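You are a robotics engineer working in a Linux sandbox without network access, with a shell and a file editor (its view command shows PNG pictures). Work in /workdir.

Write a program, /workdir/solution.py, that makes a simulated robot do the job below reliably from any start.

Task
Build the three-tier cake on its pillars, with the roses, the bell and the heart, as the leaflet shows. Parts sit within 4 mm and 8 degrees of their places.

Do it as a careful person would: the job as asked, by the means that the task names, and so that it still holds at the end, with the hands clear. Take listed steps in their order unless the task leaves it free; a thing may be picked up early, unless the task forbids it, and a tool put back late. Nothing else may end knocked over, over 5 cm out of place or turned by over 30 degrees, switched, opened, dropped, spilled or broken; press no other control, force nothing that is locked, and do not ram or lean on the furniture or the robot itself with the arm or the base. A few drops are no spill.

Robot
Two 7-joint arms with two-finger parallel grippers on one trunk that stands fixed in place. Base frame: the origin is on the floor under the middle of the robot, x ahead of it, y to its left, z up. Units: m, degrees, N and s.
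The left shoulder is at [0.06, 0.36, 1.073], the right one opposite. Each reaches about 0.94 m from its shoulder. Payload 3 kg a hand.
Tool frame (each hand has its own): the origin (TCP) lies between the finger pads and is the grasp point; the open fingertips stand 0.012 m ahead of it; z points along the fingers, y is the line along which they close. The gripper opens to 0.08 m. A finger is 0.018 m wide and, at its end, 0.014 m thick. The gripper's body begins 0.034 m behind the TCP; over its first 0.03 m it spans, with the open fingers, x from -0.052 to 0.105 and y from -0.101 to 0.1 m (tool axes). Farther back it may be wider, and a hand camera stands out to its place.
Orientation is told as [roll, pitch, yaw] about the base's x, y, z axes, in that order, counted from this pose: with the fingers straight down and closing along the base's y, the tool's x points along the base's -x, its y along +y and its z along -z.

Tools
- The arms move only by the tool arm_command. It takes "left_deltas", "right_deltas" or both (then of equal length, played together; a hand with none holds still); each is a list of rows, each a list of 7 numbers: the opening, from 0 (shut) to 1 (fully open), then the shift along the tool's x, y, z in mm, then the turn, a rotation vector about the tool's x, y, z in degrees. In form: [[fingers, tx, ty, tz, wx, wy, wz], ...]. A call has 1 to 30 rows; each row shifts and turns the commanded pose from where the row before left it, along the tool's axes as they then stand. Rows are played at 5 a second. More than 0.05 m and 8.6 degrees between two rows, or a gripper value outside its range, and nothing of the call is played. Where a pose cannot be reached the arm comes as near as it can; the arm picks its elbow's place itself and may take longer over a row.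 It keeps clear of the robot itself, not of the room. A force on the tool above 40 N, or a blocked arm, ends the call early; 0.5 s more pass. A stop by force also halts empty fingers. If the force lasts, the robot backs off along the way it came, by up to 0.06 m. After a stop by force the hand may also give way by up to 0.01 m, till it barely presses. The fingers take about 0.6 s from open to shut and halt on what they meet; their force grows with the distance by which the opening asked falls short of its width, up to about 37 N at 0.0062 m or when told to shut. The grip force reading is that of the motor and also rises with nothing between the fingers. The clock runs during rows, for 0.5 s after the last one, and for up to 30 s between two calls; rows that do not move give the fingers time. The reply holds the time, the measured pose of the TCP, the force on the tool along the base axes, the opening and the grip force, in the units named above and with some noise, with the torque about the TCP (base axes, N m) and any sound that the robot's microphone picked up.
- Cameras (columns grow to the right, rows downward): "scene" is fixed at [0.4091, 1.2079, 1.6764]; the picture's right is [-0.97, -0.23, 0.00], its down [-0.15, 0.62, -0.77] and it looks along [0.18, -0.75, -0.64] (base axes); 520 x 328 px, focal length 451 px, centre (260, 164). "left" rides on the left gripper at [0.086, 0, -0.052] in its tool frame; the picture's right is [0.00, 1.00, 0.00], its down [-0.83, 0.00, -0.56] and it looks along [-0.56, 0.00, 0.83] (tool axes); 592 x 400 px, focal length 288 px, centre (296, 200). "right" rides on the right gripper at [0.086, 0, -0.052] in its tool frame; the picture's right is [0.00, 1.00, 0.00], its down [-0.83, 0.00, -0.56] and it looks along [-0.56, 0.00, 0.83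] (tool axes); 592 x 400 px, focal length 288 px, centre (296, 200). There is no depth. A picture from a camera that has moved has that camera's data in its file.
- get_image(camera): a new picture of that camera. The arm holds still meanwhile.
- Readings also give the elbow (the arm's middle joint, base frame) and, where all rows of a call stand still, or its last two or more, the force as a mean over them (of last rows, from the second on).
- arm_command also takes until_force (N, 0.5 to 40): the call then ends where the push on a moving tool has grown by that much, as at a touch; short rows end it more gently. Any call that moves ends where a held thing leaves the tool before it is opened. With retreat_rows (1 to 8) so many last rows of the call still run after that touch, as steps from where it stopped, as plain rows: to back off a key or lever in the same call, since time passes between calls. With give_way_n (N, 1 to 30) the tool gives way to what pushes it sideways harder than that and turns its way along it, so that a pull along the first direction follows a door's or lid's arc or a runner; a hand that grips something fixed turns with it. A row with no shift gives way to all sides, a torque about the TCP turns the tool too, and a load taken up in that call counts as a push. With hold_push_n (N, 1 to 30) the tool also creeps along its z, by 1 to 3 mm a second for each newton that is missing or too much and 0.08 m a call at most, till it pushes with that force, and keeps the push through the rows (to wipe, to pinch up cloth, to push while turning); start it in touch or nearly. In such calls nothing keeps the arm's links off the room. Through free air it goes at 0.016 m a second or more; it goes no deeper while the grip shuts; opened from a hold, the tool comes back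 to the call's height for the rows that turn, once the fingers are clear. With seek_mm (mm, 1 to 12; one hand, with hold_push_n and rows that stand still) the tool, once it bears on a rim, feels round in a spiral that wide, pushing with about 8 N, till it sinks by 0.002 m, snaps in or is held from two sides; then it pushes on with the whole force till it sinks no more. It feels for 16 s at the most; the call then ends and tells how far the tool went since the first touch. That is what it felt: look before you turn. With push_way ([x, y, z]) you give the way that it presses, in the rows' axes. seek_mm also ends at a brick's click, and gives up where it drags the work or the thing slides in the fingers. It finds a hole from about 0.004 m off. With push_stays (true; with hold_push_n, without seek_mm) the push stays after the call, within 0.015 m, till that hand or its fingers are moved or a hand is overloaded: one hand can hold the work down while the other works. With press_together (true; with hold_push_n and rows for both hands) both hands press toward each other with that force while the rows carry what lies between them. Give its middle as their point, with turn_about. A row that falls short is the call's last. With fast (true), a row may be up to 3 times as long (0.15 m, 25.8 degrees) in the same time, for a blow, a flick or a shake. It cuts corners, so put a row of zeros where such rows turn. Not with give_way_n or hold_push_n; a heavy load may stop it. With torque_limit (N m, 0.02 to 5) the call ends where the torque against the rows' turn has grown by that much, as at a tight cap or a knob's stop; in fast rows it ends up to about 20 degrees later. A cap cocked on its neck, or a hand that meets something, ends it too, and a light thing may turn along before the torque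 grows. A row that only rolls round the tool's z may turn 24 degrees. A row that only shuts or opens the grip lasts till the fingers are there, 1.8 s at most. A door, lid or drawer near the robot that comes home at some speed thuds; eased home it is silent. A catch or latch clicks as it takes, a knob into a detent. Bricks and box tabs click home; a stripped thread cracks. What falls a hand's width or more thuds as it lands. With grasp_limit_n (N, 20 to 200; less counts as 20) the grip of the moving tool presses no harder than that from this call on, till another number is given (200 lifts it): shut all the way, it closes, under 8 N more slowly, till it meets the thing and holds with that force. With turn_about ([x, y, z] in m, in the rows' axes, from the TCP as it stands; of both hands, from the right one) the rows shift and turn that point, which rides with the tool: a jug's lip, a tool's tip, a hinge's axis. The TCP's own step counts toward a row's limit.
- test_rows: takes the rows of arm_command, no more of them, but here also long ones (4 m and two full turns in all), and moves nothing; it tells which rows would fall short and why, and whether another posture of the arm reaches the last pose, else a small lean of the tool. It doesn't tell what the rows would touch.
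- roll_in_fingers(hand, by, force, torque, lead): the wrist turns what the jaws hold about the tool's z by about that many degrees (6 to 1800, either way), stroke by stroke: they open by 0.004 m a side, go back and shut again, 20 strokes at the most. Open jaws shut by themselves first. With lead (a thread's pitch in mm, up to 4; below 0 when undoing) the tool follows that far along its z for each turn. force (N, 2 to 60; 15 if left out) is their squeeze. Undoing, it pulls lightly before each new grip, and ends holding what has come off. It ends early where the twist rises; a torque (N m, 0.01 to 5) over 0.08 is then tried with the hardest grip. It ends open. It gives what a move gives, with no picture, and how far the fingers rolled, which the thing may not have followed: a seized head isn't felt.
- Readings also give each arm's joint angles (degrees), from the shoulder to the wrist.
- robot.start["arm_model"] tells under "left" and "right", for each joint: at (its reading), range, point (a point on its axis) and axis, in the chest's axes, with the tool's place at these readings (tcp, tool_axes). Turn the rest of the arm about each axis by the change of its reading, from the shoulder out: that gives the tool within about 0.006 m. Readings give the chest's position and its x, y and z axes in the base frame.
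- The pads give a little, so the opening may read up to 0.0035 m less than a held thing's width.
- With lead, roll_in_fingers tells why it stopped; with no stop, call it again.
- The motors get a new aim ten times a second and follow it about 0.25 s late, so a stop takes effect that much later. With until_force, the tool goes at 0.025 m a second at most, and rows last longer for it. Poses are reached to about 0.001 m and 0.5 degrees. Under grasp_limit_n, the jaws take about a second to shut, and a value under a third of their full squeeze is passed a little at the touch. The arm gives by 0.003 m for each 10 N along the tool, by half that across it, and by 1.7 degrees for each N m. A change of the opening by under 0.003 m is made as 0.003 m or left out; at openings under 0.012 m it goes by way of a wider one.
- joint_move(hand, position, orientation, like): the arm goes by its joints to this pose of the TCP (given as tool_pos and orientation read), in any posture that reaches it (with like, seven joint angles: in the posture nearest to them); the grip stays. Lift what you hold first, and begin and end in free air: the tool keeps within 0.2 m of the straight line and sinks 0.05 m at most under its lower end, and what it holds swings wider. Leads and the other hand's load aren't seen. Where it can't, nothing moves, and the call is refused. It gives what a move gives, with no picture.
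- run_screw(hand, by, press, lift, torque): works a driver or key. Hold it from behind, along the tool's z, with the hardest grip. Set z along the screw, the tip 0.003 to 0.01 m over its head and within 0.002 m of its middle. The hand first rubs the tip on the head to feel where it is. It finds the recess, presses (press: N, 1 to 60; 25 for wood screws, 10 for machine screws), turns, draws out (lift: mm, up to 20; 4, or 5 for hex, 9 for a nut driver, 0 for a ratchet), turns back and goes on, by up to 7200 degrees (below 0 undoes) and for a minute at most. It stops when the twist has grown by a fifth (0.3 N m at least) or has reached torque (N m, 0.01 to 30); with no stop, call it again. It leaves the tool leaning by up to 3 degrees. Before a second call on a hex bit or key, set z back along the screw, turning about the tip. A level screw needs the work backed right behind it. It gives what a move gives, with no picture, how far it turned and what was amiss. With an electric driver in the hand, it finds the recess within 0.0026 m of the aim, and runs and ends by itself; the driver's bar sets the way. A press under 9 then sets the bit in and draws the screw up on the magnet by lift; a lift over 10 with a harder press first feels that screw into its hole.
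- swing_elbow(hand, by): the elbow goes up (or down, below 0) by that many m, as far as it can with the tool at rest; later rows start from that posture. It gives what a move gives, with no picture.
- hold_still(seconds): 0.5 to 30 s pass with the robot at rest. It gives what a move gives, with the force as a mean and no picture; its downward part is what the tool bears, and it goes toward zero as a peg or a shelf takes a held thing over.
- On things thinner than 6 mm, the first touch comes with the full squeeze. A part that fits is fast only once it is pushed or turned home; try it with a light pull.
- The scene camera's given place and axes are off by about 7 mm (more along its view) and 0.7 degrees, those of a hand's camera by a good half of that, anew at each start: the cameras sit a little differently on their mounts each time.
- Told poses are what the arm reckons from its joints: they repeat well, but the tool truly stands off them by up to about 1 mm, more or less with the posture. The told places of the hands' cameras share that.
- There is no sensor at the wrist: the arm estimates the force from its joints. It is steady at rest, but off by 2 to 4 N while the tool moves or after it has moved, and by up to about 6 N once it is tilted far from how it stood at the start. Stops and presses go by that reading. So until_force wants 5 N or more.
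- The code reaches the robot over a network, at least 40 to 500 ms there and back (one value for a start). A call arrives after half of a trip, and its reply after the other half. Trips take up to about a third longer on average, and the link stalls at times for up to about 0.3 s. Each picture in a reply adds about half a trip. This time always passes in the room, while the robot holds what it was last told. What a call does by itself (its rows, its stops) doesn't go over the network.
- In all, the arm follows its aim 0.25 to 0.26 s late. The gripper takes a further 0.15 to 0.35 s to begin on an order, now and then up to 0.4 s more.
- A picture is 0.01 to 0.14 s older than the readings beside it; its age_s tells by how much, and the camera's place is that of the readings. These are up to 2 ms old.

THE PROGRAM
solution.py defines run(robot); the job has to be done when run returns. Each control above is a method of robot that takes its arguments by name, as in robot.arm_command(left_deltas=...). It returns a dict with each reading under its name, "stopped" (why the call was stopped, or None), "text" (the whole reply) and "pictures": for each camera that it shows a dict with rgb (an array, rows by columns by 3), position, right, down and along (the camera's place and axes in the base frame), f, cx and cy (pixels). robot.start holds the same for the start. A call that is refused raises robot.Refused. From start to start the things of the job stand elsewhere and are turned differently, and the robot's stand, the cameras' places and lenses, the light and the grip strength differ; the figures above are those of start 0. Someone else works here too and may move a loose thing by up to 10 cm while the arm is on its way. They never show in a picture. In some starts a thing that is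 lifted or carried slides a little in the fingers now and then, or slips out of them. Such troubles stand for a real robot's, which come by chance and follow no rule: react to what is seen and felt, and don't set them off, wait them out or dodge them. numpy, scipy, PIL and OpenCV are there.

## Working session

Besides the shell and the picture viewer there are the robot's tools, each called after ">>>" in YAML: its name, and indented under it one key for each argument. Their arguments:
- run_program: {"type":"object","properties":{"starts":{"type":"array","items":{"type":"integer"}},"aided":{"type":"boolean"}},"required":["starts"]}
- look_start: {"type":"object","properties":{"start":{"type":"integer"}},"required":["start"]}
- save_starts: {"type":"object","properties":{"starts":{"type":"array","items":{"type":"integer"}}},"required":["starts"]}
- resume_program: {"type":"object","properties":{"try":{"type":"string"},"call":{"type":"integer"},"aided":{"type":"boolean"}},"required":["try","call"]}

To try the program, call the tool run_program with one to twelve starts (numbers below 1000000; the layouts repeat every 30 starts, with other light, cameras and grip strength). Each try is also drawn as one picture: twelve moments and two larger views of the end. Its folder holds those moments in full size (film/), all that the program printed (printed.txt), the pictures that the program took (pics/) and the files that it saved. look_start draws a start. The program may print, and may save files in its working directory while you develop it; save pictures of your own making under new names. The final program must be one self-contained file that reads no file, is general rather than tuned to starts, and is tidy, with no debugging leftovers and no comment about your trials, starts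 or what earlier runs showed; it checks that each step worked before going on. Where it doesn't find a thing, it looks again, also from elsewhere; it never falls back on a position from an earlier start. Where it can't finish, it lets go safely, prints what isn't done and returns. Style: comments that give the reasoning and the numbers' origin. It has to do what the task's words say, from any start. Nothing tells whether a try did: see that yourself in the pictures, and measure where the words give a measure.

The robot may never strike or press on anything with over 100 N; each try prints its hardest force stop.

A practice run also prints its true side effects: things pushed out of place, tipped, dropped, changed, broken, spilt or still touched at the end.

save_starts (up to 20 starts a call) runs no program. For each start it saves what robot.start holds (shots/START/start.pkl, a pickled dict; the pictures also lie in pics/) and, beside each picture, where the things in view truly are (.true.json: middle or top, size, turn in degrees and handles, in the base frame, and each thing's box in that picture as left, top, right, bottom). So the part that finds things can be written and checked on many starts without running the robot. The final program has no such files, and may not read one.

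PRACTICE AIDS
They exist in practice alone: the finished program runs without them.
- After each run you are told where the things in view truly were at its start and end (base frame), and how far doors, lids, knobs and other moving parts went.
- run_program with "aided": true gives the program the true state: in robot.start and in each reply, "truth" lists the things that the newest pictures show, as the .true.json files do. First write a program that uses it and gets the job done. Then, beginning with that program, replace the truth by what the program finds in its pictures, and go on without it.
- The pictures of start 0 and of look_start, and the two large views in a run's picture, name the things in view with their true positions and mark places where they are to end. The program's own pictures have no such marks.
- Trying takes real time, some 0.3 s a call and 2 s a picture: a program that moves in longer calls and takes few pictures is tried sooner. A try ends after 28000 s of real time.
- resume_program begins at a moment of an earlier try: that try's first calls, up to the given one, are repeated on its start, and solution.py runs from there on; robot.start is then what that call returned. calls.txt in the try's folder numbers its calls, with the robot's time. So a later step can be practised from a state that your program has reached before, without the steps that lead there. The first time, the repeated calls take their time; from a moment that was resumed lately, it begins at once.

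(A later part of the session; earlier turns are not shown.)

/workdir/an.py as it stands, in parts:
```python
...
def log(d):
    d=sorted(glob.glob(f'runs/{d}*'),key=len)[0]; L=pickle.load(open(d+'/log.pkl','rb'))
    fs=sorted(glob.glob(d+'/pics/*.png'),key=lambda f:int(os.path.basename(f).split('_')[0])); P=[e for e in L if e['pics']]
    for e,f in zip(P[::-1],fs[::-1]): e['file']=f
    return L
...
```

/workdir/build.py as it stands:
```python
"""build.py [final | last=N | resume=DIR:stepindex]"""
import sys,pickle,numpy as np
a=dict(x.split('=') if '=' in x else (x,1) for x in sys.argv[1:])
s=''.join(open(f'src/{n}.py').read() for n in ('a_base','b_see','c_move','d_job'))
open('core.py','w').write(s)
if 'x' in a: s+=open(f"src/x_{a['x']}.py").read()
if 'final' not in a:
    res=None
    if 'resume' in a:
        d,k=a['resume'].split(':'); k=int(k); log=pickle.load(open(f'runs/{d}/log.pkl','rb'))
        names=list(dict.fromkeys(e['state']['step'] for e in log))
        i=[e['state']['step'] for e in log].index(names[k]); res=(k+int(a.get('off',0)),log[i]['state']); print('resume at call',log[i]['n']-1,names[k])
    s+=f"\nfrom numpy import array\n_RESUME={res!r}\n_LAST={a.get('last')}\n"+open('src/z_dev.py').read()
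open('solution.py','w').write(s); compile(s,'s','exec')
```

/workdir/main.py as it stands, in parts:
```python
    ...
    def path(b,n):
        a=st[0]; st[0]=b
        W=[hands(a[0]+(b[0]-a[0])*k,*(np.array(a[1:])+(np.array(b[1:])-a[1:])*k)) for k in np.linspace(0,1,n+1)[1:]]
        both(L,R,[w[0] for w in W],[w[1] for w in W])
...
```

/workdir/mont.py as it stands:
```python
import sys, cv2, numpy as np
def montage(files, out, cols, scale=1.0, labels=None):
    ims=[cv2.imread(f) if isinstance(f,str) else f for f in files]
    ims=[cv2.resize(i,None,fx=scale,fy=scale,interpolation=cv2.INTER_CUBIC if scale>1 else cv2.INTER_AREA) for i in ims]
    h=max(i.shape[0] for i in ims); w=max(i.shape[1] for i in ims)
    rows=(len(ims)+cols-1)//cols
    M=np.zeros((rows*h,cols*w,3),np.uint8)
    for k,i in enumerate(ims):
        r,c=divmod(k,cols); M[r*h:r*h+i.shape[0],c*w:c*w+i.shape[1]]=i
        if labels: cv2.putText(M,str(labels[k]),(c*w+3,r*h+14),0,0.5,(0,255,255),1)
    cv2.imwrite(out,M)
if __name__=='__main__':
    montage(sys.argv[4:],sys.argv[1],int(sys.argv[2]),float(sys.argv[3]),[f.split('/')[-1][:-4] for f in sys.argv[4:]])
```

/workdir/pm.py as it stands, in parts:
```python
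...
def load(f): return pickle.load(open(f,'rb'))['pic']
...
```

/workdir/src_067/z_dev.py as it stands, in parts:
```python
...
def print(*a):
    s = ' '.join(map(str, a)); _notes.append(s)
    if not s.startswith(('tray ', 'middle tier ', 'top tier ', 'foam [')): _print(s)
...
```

View /workdir/runs/067_start111/film.png

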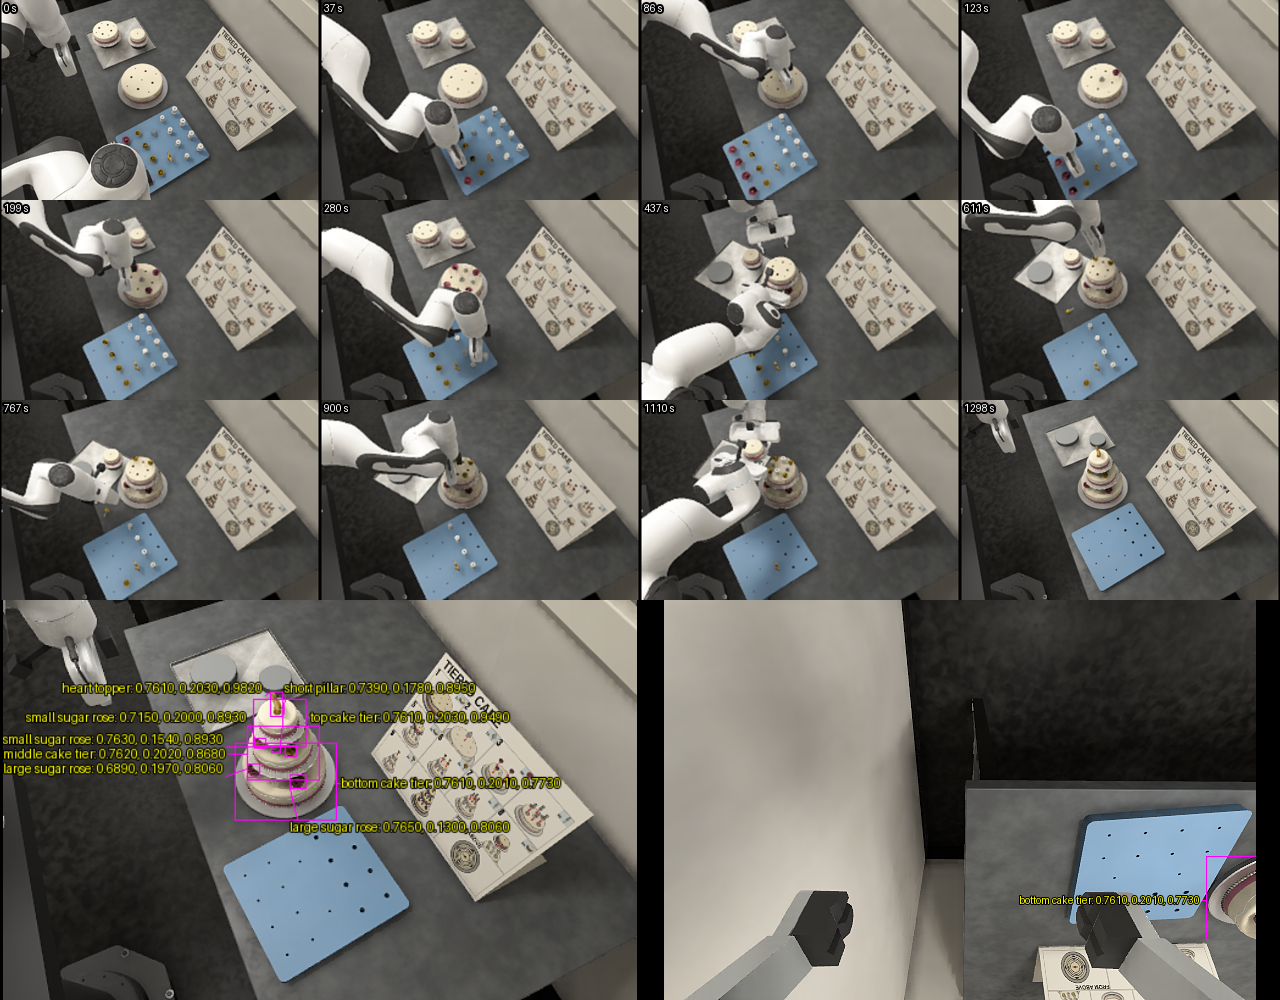

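View /workdir/runs/067_start118/film.png

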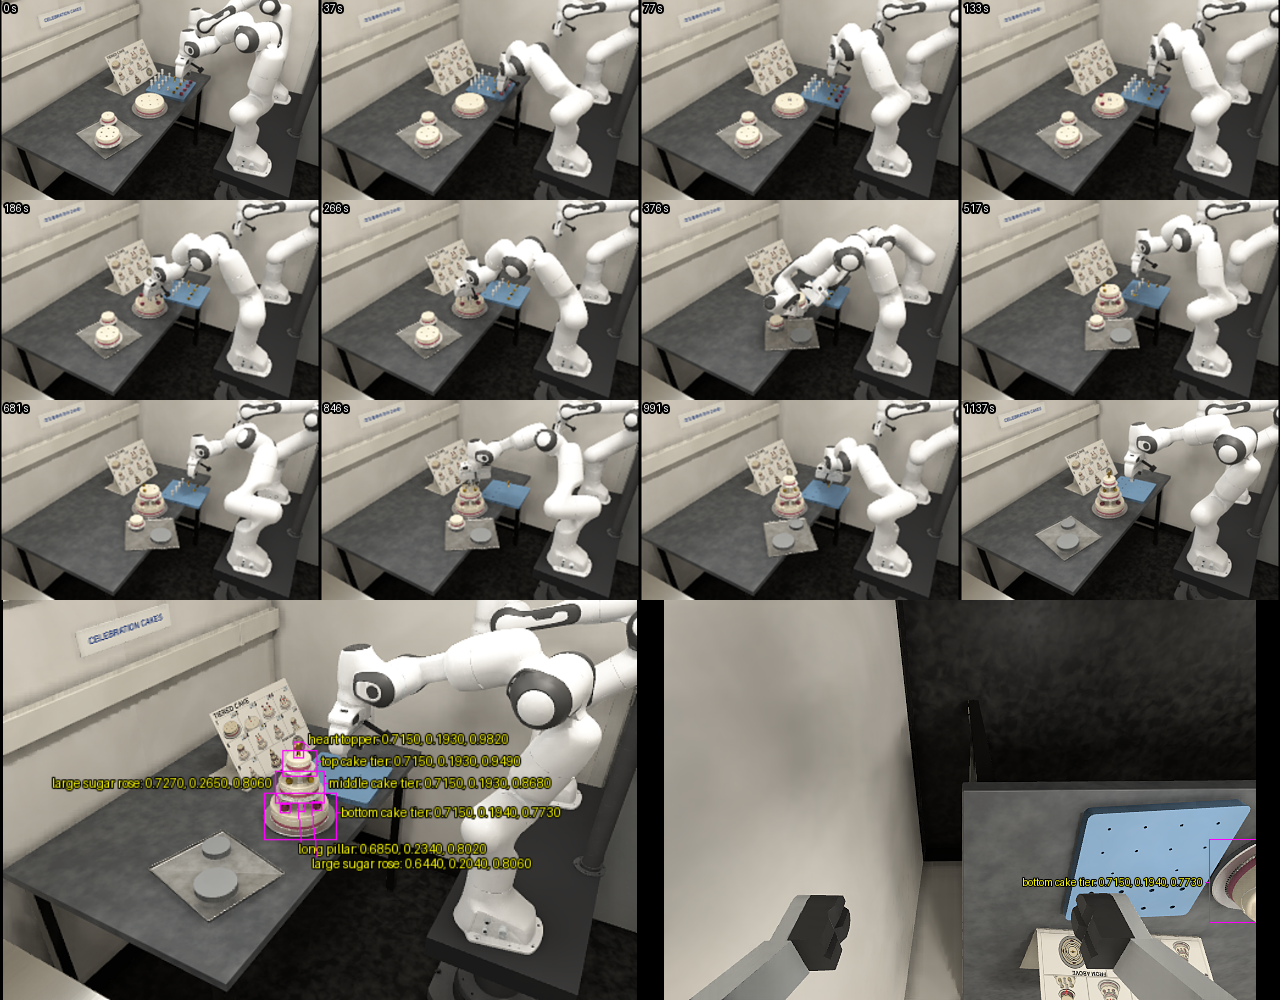

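```bash
cd /workdir && cat > t71.py <<'E'
import json,glob,os,sys,cv2,numpy as np
from mont import montage
ims=[];labs=[]
for d in sorted(glob.glob(sys.argv[1])):
    js=sorted(glob.glob(d+'/pics/*left.json'),key=lambda f:int(os.path.basename(f).split('_')[0]))
    for z in (0.8065+0.16,0.894+0.16):
        best=None
        for f in js:
            j=json.load(open(f)); j=j.get('camera',j) if isinstance(j.get('camera'),dict) else j
            p=np.array(j['position']); a=np.array(j['along'])
            if abs(p[2]-0.052-z)<0.006 and a[0]>0.5 and 0.15<p[1]<0.26: best=f
        im=cv2.imread(best.replace('.json','.png'))
        h=125 if z<1 else 100
        ims.append(cv2.resize(im[max(200-h-15,0):200+h-15,296-h:296+h],(260,260))); labs.append(d.split('start')[1])
montage(ims,'v/a.png',6,1.0,labs)
E
python3 t71.py 'runs/067*'
```

```text
(no output)
```

View /workdir/v/a.png

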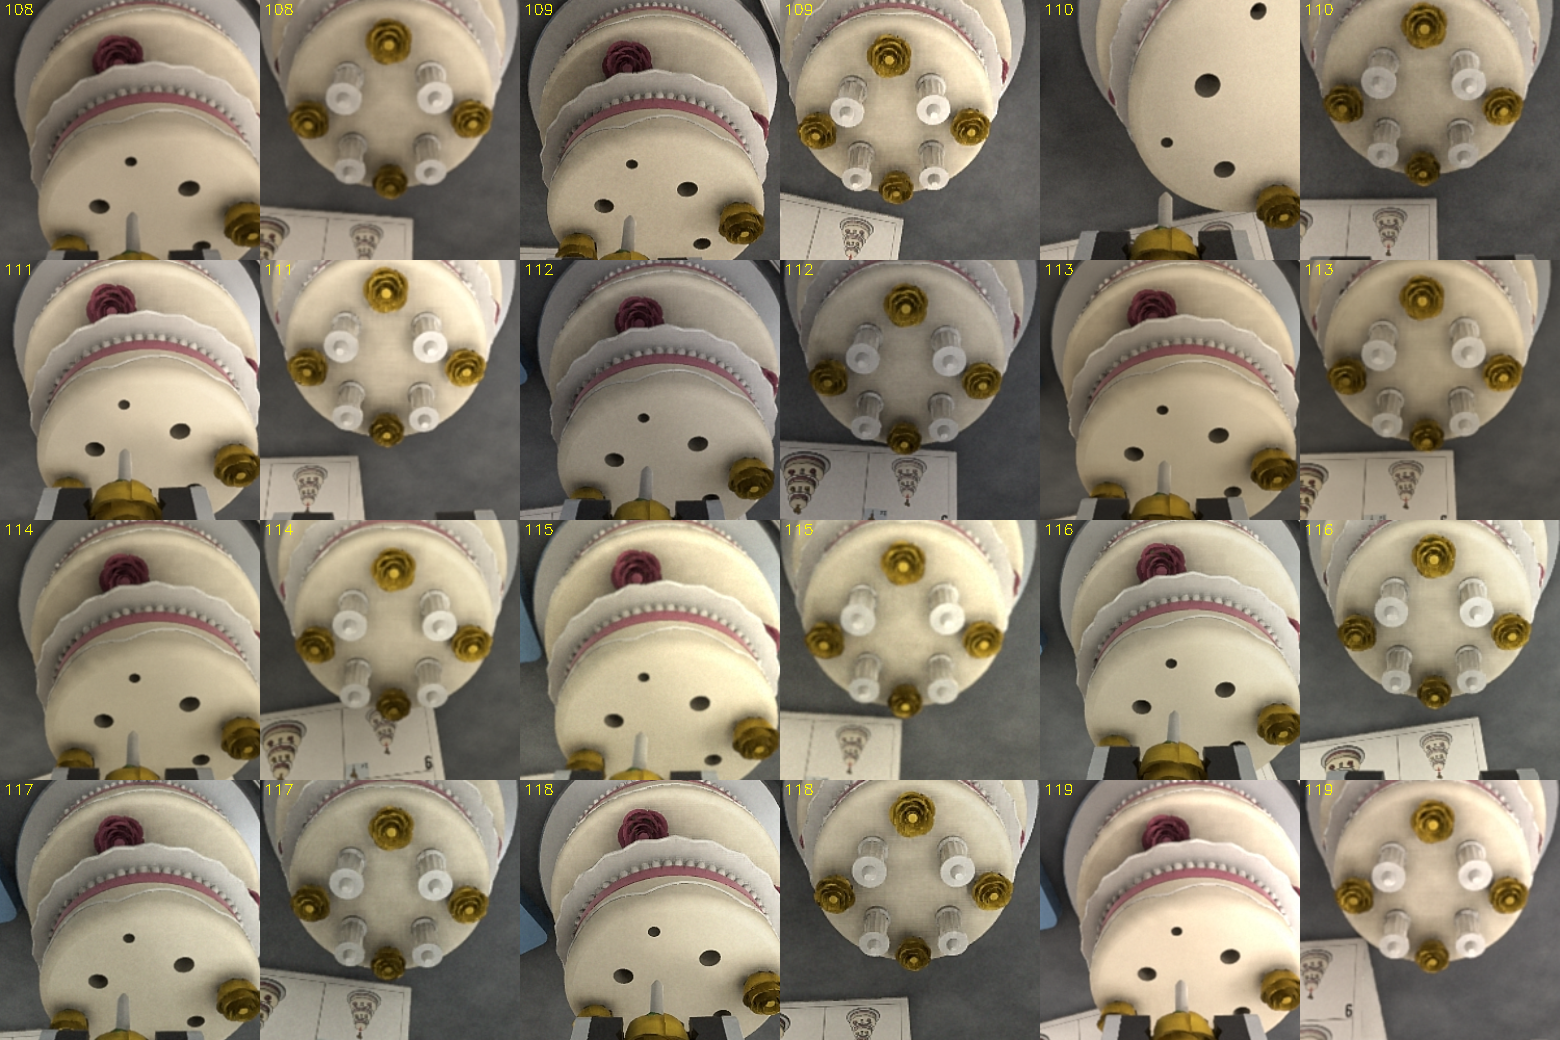

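```bash
cd /workdir && cat > t71.py <<'E'
import json,glob,os,sys,cv2,numpy as np
from mont import montage
ims=[];labs=[]
for d in sorted(glob.glob(sys.argv[1])):
    js=sorted(glob.glob(d+'/pics/*left.json'),key=lambda f:int(os.path.basename(f).split('_')[0]))
    J=[json.load(open(f)) for f in js]; J=[j['camera'] if isinstance(j.get('camera'),dict) else j for j in J]
    # the last view over the cake before the one that looks at the middle tier on the tray
    tray=[i for i,j in enumerate(J) if j['position'][1]>0.38 and j['position'][2]<1.02][0]
    best=[i for i in range(tray) if 0.15<J[i]['position'][1]<0.26 and abs(J[i]['position'][2]-1.0185)<0.006][-1]
    im=cv2.imread(js[best].replace('.json','.png'))
    ims.append(cv2.resize(im[25:305,156:436],(330,330))); labs.append(d.split('start')[1])
montage(ims,'v/a.png',4,1.0,labs)
E
python3 t71.py 'runs/067*'
```

```text
(no output)
```

View /workdir/v/a.png

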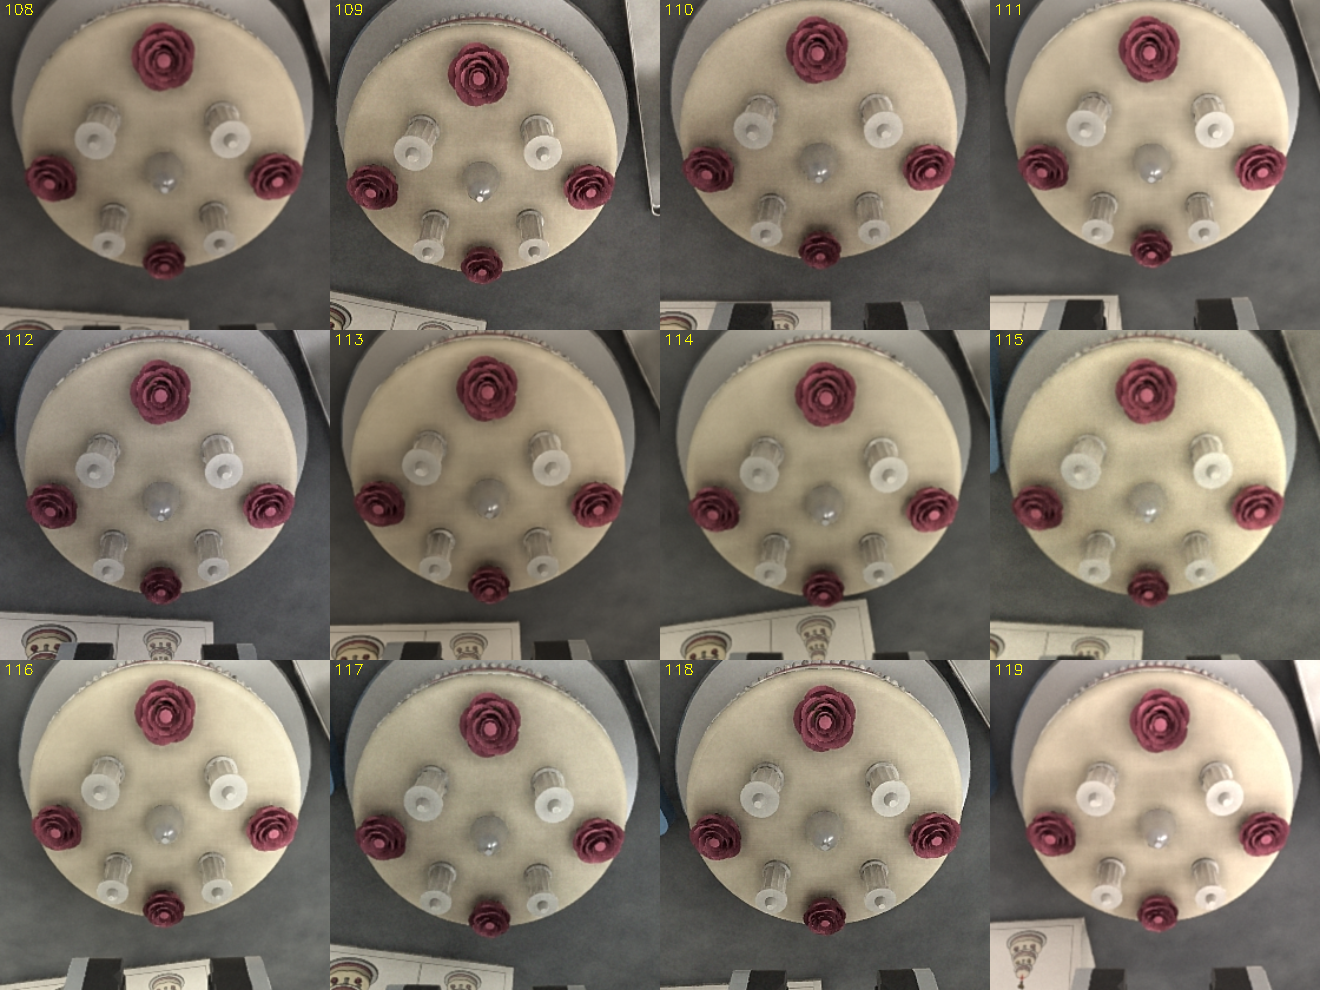

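```bash
cd /workdir && python3 - <<'E'
from an import *
import difflib
def calls(d):
    r=[l.split() for l in open(f'runs/{d}/calls.txt')]; t=[0]+[float(x[1]) for x in r]
    return [(x[3],round(t[i+1]-t[i],1)) for i,x in enumerate(r)]
a=calls('067_start112'); b=calls('066_start52'); L=log('066_start52')
for op,i1,i2,j1,j2 in difflib.SequenceMatcher(None,[x[0] for x in a],[x[0] for x in b],autojunk=False).get_opcodes():
    if op!='equal' and j1<len(L)-2: print(op,i1+1,i2-i1,j2-j1,L[j1]['state']['step'],L[j1]['stack'][:3],[x[1] for x in a[max(i1-4,0):i2+2]],[x[1] for x in b[max(j1-4,0):j2+2]])
print([(i+1,x[0][:3],x[1]) for i,x in enumerate(a)][-48:])
E
```

```text
delete 40 301 0 the bell ['feel', 'shut_on', 'grasp'] [0.0, 1.9, 0.1, 1.0, 1.8, 2.2, 2.0, 0.1, 2.8, 0.0, 0.9, 0.7, 4.0, 2.3, 1.9, 1.1, 0.1, 2.8, 0.0, 2.1, 0.1, 1.0, 1.9, 2.1, 1.9, 0.1, 3.8, 0.0, 0.9, 0.7, 5.6, 1.2, 1.1, 0.1, 3.2, 0.0, 2.0, 0.0, 1.1, 1.7, 1.6, 2.0, 0.0, 3.8, 0.1, 0.8, 0.8, 0.7, 5.6, 0.9, 1.2, 1.1, 0.1, 3.2, 0.0, 1.8, 0.0, 1.1, 1.8, 1.5, 2.0, 0.0, 3.6, 0.1, 0.8, 1.7, 0.8, 5.3, 1.3, 1.3, 0.0, 2.8, 0.1, 1.8, 0.1, 1.0, 1.8, 2.1, 2.0, 0.0, 3.8, 0.0, 0.9, 0.7, 5.4, 1.4, 1.4, 0.1, 2.7, 0.1, 2.4, 0.0, 0.9, 2.1, 1.7, 2.0, 0.0, 2.8, 0.1, 0.8, 0.9, 5.6, 1.4, 1.4, 0.0, 2.9, 0.1, 2.3, 0.0, 1.0, 2.9, 0.8, 2.1, 2.0, 0.0, 2.8, 0.0, 0.9, 0.7, 0.9, 5.4, 1.5, 1.4, 0.1, 2.4, 0.0, 2.7, 0.1, 0.8, 2.2, 0.7, 2.3, 2.0, 0.0, 4.0, 0.0, 0.9, 1.5, 5.5, 1.5, 1.3, 0.1, 2.6, 0.0, 3.3, 0.0, 0.9, 2.1, 0.8, 2.1, 1.9, 0.1, 3.2, 0.0, 0.9, 0.9, 5.4, 1.1, 1.4, 0.1, 4.0, 0.1, 1.8, 0.0, 4.7, 1.8, 1.2, 6.5, 1.0, 1.1, 0.8, 4.1, 0.1, 2.6, 0.1, 3.3, 0.1, 3.4, 3.2, 2.5, 5.0, 0.1, 1.8, 1.8, 0.0, 2.2, 1.8, 1.3, 0.1, 2.0, 0.1, 1.4, 1.4, 0.9, 2.2, 1.3, 0.1, 2.0, 1.4, 5.9, 1.4, 5.9, 1.4, 2.9, 0.1, 1.4, 0.1, 1.8, 1.9, 3.4, 0.1, 2.2, 2.0, 0.0,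 2.3, 0.0, 1.2, 0.1, 1.6, 0.1, 1.4, 1.0, 4.1, 2.4, 2.3, 3.0, 1.0, 2.9, 0.0, 3.7, 0.1, 2.0, 0.0, 1.1, 1.7, 1.6, 1.9, 0.1, 3.8, 0.1, 0.8, 0.9, 0.8, 5.5, 1.5, 1.1, 0.1, 3.2, 0.0, 1.5, 0.1, 1.2, 1.7, 2.1, 2.0, 0.0, 4.0, 0.1, 0.8, 0.9, 5.6, 1.4, 1.2, 0.0, 3.3, 0.0, 1.7, 0.0, 1.2, 1.8, 2.1, 1.9, 0.1, 3.8, 0.1, 0.8, 0.9, 2.4, 4.0, 1.1, 1.2, 0.0, 2.8, 0.1, 2.0, 0.0, 1.0, 1.8, 2.1, 2.0, 0.0, 4.0, 0.1, 0.8, 0.8, 0.7, 2.8, 3.6, 1.1, 1.2, 0.0, 3.2, 0.0, 2.8, 0.1, 1.0, 1.9] [0.1, 1.8, 0.3, 1.3, 1.8, 0.9]
insert 411 0 312 the large roses ['look', 'grasp', 'take'] [0.0, 3.0, 0.1, 4.4, 1.8, 1.2] [0.2, 2.7, 0.1, 2.0, 0.2, 1.1, 1.9, 1.6, 2.0, 0.1, 3.9, 0.1, 1.0, 0.8, 0.8, 5.0, 1.5, 1.4, 1.2, 0.1, 3.6, 0.1, 3.2, 0.3, 1.2, 2.2, 2.6, 2.0, 0.1, 2.9, 0.2, 0.9, 1.0, 5.4, 1.2, 1.4, 0.2, 2.9, 0.1, 2.4, 0.1, 1.0, 2.2, 1.6, 2.1, 0.1, 2.9, 0.1, 1.0, 0.9, 5.5, 1.2, 1.4, 0.1, 2.5, 0.2, 2.8, 0.1, 1.1, 2.2, 0.8, 1.6, 2.1, 0.1, 3.5, 0.1, 0.9, 0.8, 5.7, 1.0, 1.4, 0.1, 2.8, 0.1, 3.0, 0.1, 0.9, 2.4, 1.8, 2.1, 0.1, 3.5, 0.2, 0.9, 0.8, 0.8, 3.4, 3.6, 1.7, 1.4, 0.1, 4.1, 0.1, 2.6, 0.1, 4.3, 1.6, 2.0, 6.6, 1.0, 1.3, 0.8, 4.3, 0.1, 3.3, 0.1, 3.3, 0.1, 3.5, 3.2, 2.5, 5.8, 0.1, 1.9, 1.9, 0.1, 2.3, 1.8, 1.5, 0.1, 2.1, 0.1, 1.5, 1.4, 1.1, 2.2, 1.5, 0.1, 2.1, 1.4, 6.1, 1.4, 6.0, 1.4, 3.0, 0.2, 1.8, 0.1, 1.3, 0.1, 1.9, 2.0, 3.5, 0.1, 2.3, 2.0, 0.2, 2.3, 0.1, 1.3, 0.2, 1.8, 0.2, 1.5, 1.0, 4.2, 2.4, 3.3, 3.8, 1.1, 2.5, 0.1, 3.0, 0.1, 2.0, 0.1, 1.2, 1.8, 0.8, 1.6, 2.1, 0.1, 4.1, 0.1, 0.9, 0.9, 5.7, 1.2, 1.2, 0.1, 3.3, 0.1, 2.3, 0.2, 1.1, 2.6, 0.9, 2.0, 2.0, 0.2, 4.1, 0.1, 1.0, 0.8, 5.6, 1.6, 1.2, 0.1, 3.3, 0.2, 1.6, 0.1, 1.3, 1.9, 1.8, 2.0, 0.1, 3.9, 0.2, 0.9, 1.0, 0.9, 5.6, 1.2, 1.3, 0.1, 3.0, 0.2, 2.0, 0.1, 1.2, 1.8, 0.8, 1.8, 2.1, 0.1, 4.3, 0.1, 1.0, 0.8, 5.4, 1.2, 1.3, 0.1, 3.1, 0.2, 3.1, 0.2, 1.1, 2.0, 0.8, 1.7, 2.0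, 0.3, 4.3, 0.1, 0.9, 0.8, 0.9, 5.4, 1.3, 1.2, 0.1, 3.1, 0.1, 3.0, 0.2, 0.9, 2.1, 0.8, 1.6, 2.0, 0.2, 3.3, 0.1, 1.0, 0.9, 0.8, 5.6, 1.3, 1.2, 0.1, 2.9, 0.2, 2.9, 0.2, 1.1, 2.0, 1.6, 2.0, 0.2, 3.5, 0.1, 0.9, 1.0, 5.4, 1.2, 1.3, 0.1, 2.9, 0.1, 3.1, 0.1, 1.0, 2.1, 0.8, 1.6, 2.0, 0.2, 3.7, 0.1, 1.0, 0.9, 5.5, 1.2, 1.2, 0.2, 3.2, 0.1, 4.6, 1.9, 1.2, 0.8, 4.2, 0.1, 4.7, 1.8, 1.2]
delete 466 2 0 the top tier ['withdraw', 'set_tier', 'set_top_tier'] [0.1, 1.4, 0.0, 1.8, 0.1, 2.2, 1.7, 5.7] [0.1, 1.7, 0.1, 1.5, 1.2, 5.8]
[(481, 'arm', 2.1), (482, 'arm', 2.2), (483, 'arm', 1.6), (484, 'arm', 2.0), (485, 'get', 0.1), (486, 'arm', 4.3), (487, 'get', 0.1), (488, 'arm', 0.8), (489, 'arm', 0.9), (490, 'arm', 0.8), (491, 'arm', 5.5), (492, 'arm', 1.2), (493, 'arm', 1.3), (494, 'get', 0.1), (495, 'arm', 3.4), (496, 'joi', 1.2), (497, 'arm', 2.3), (498, 'get', 0.1), (499, 'arm', 5.0), (500, 'arm', 1.6), (501, 'arm', 1.1), (502, 'arm', 4.2), (503, 'arm', 1.2), (504, 'arm', 0.7), (505, 'arm', 4.6), (506, 'get', 0.0), (507, 'arm', 4.9), (508, 'arm', 1.5), (509, 'arm', 1.2), (510, 'arm', 6.5), (511, 'arm', 1.0), (512, 'arm', 1.1), (513, 'arm', 0.8), (514, 'arm', 4.5), (515, 'get', 0.1), (516, 'arm', 3.2), (517, 'joi', 1.1), (518, 'arm', 3.3), (519, 'get', 0.1), (520, 'arm', 3.8), (521, 'arm', 1.9), (522, 'arm', 6.6), (523, 'arm', 2.4), (524, 'arm', 0.7), (525, 'arm', 3.6), (526, 'get', 0.0), (527, 'arm', 4.4), (528, 'joi', 0.9)]
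```

```bash
cd /workdir && cp solution.py final_067.py && python3 build.py
```

```text
(no output)
```

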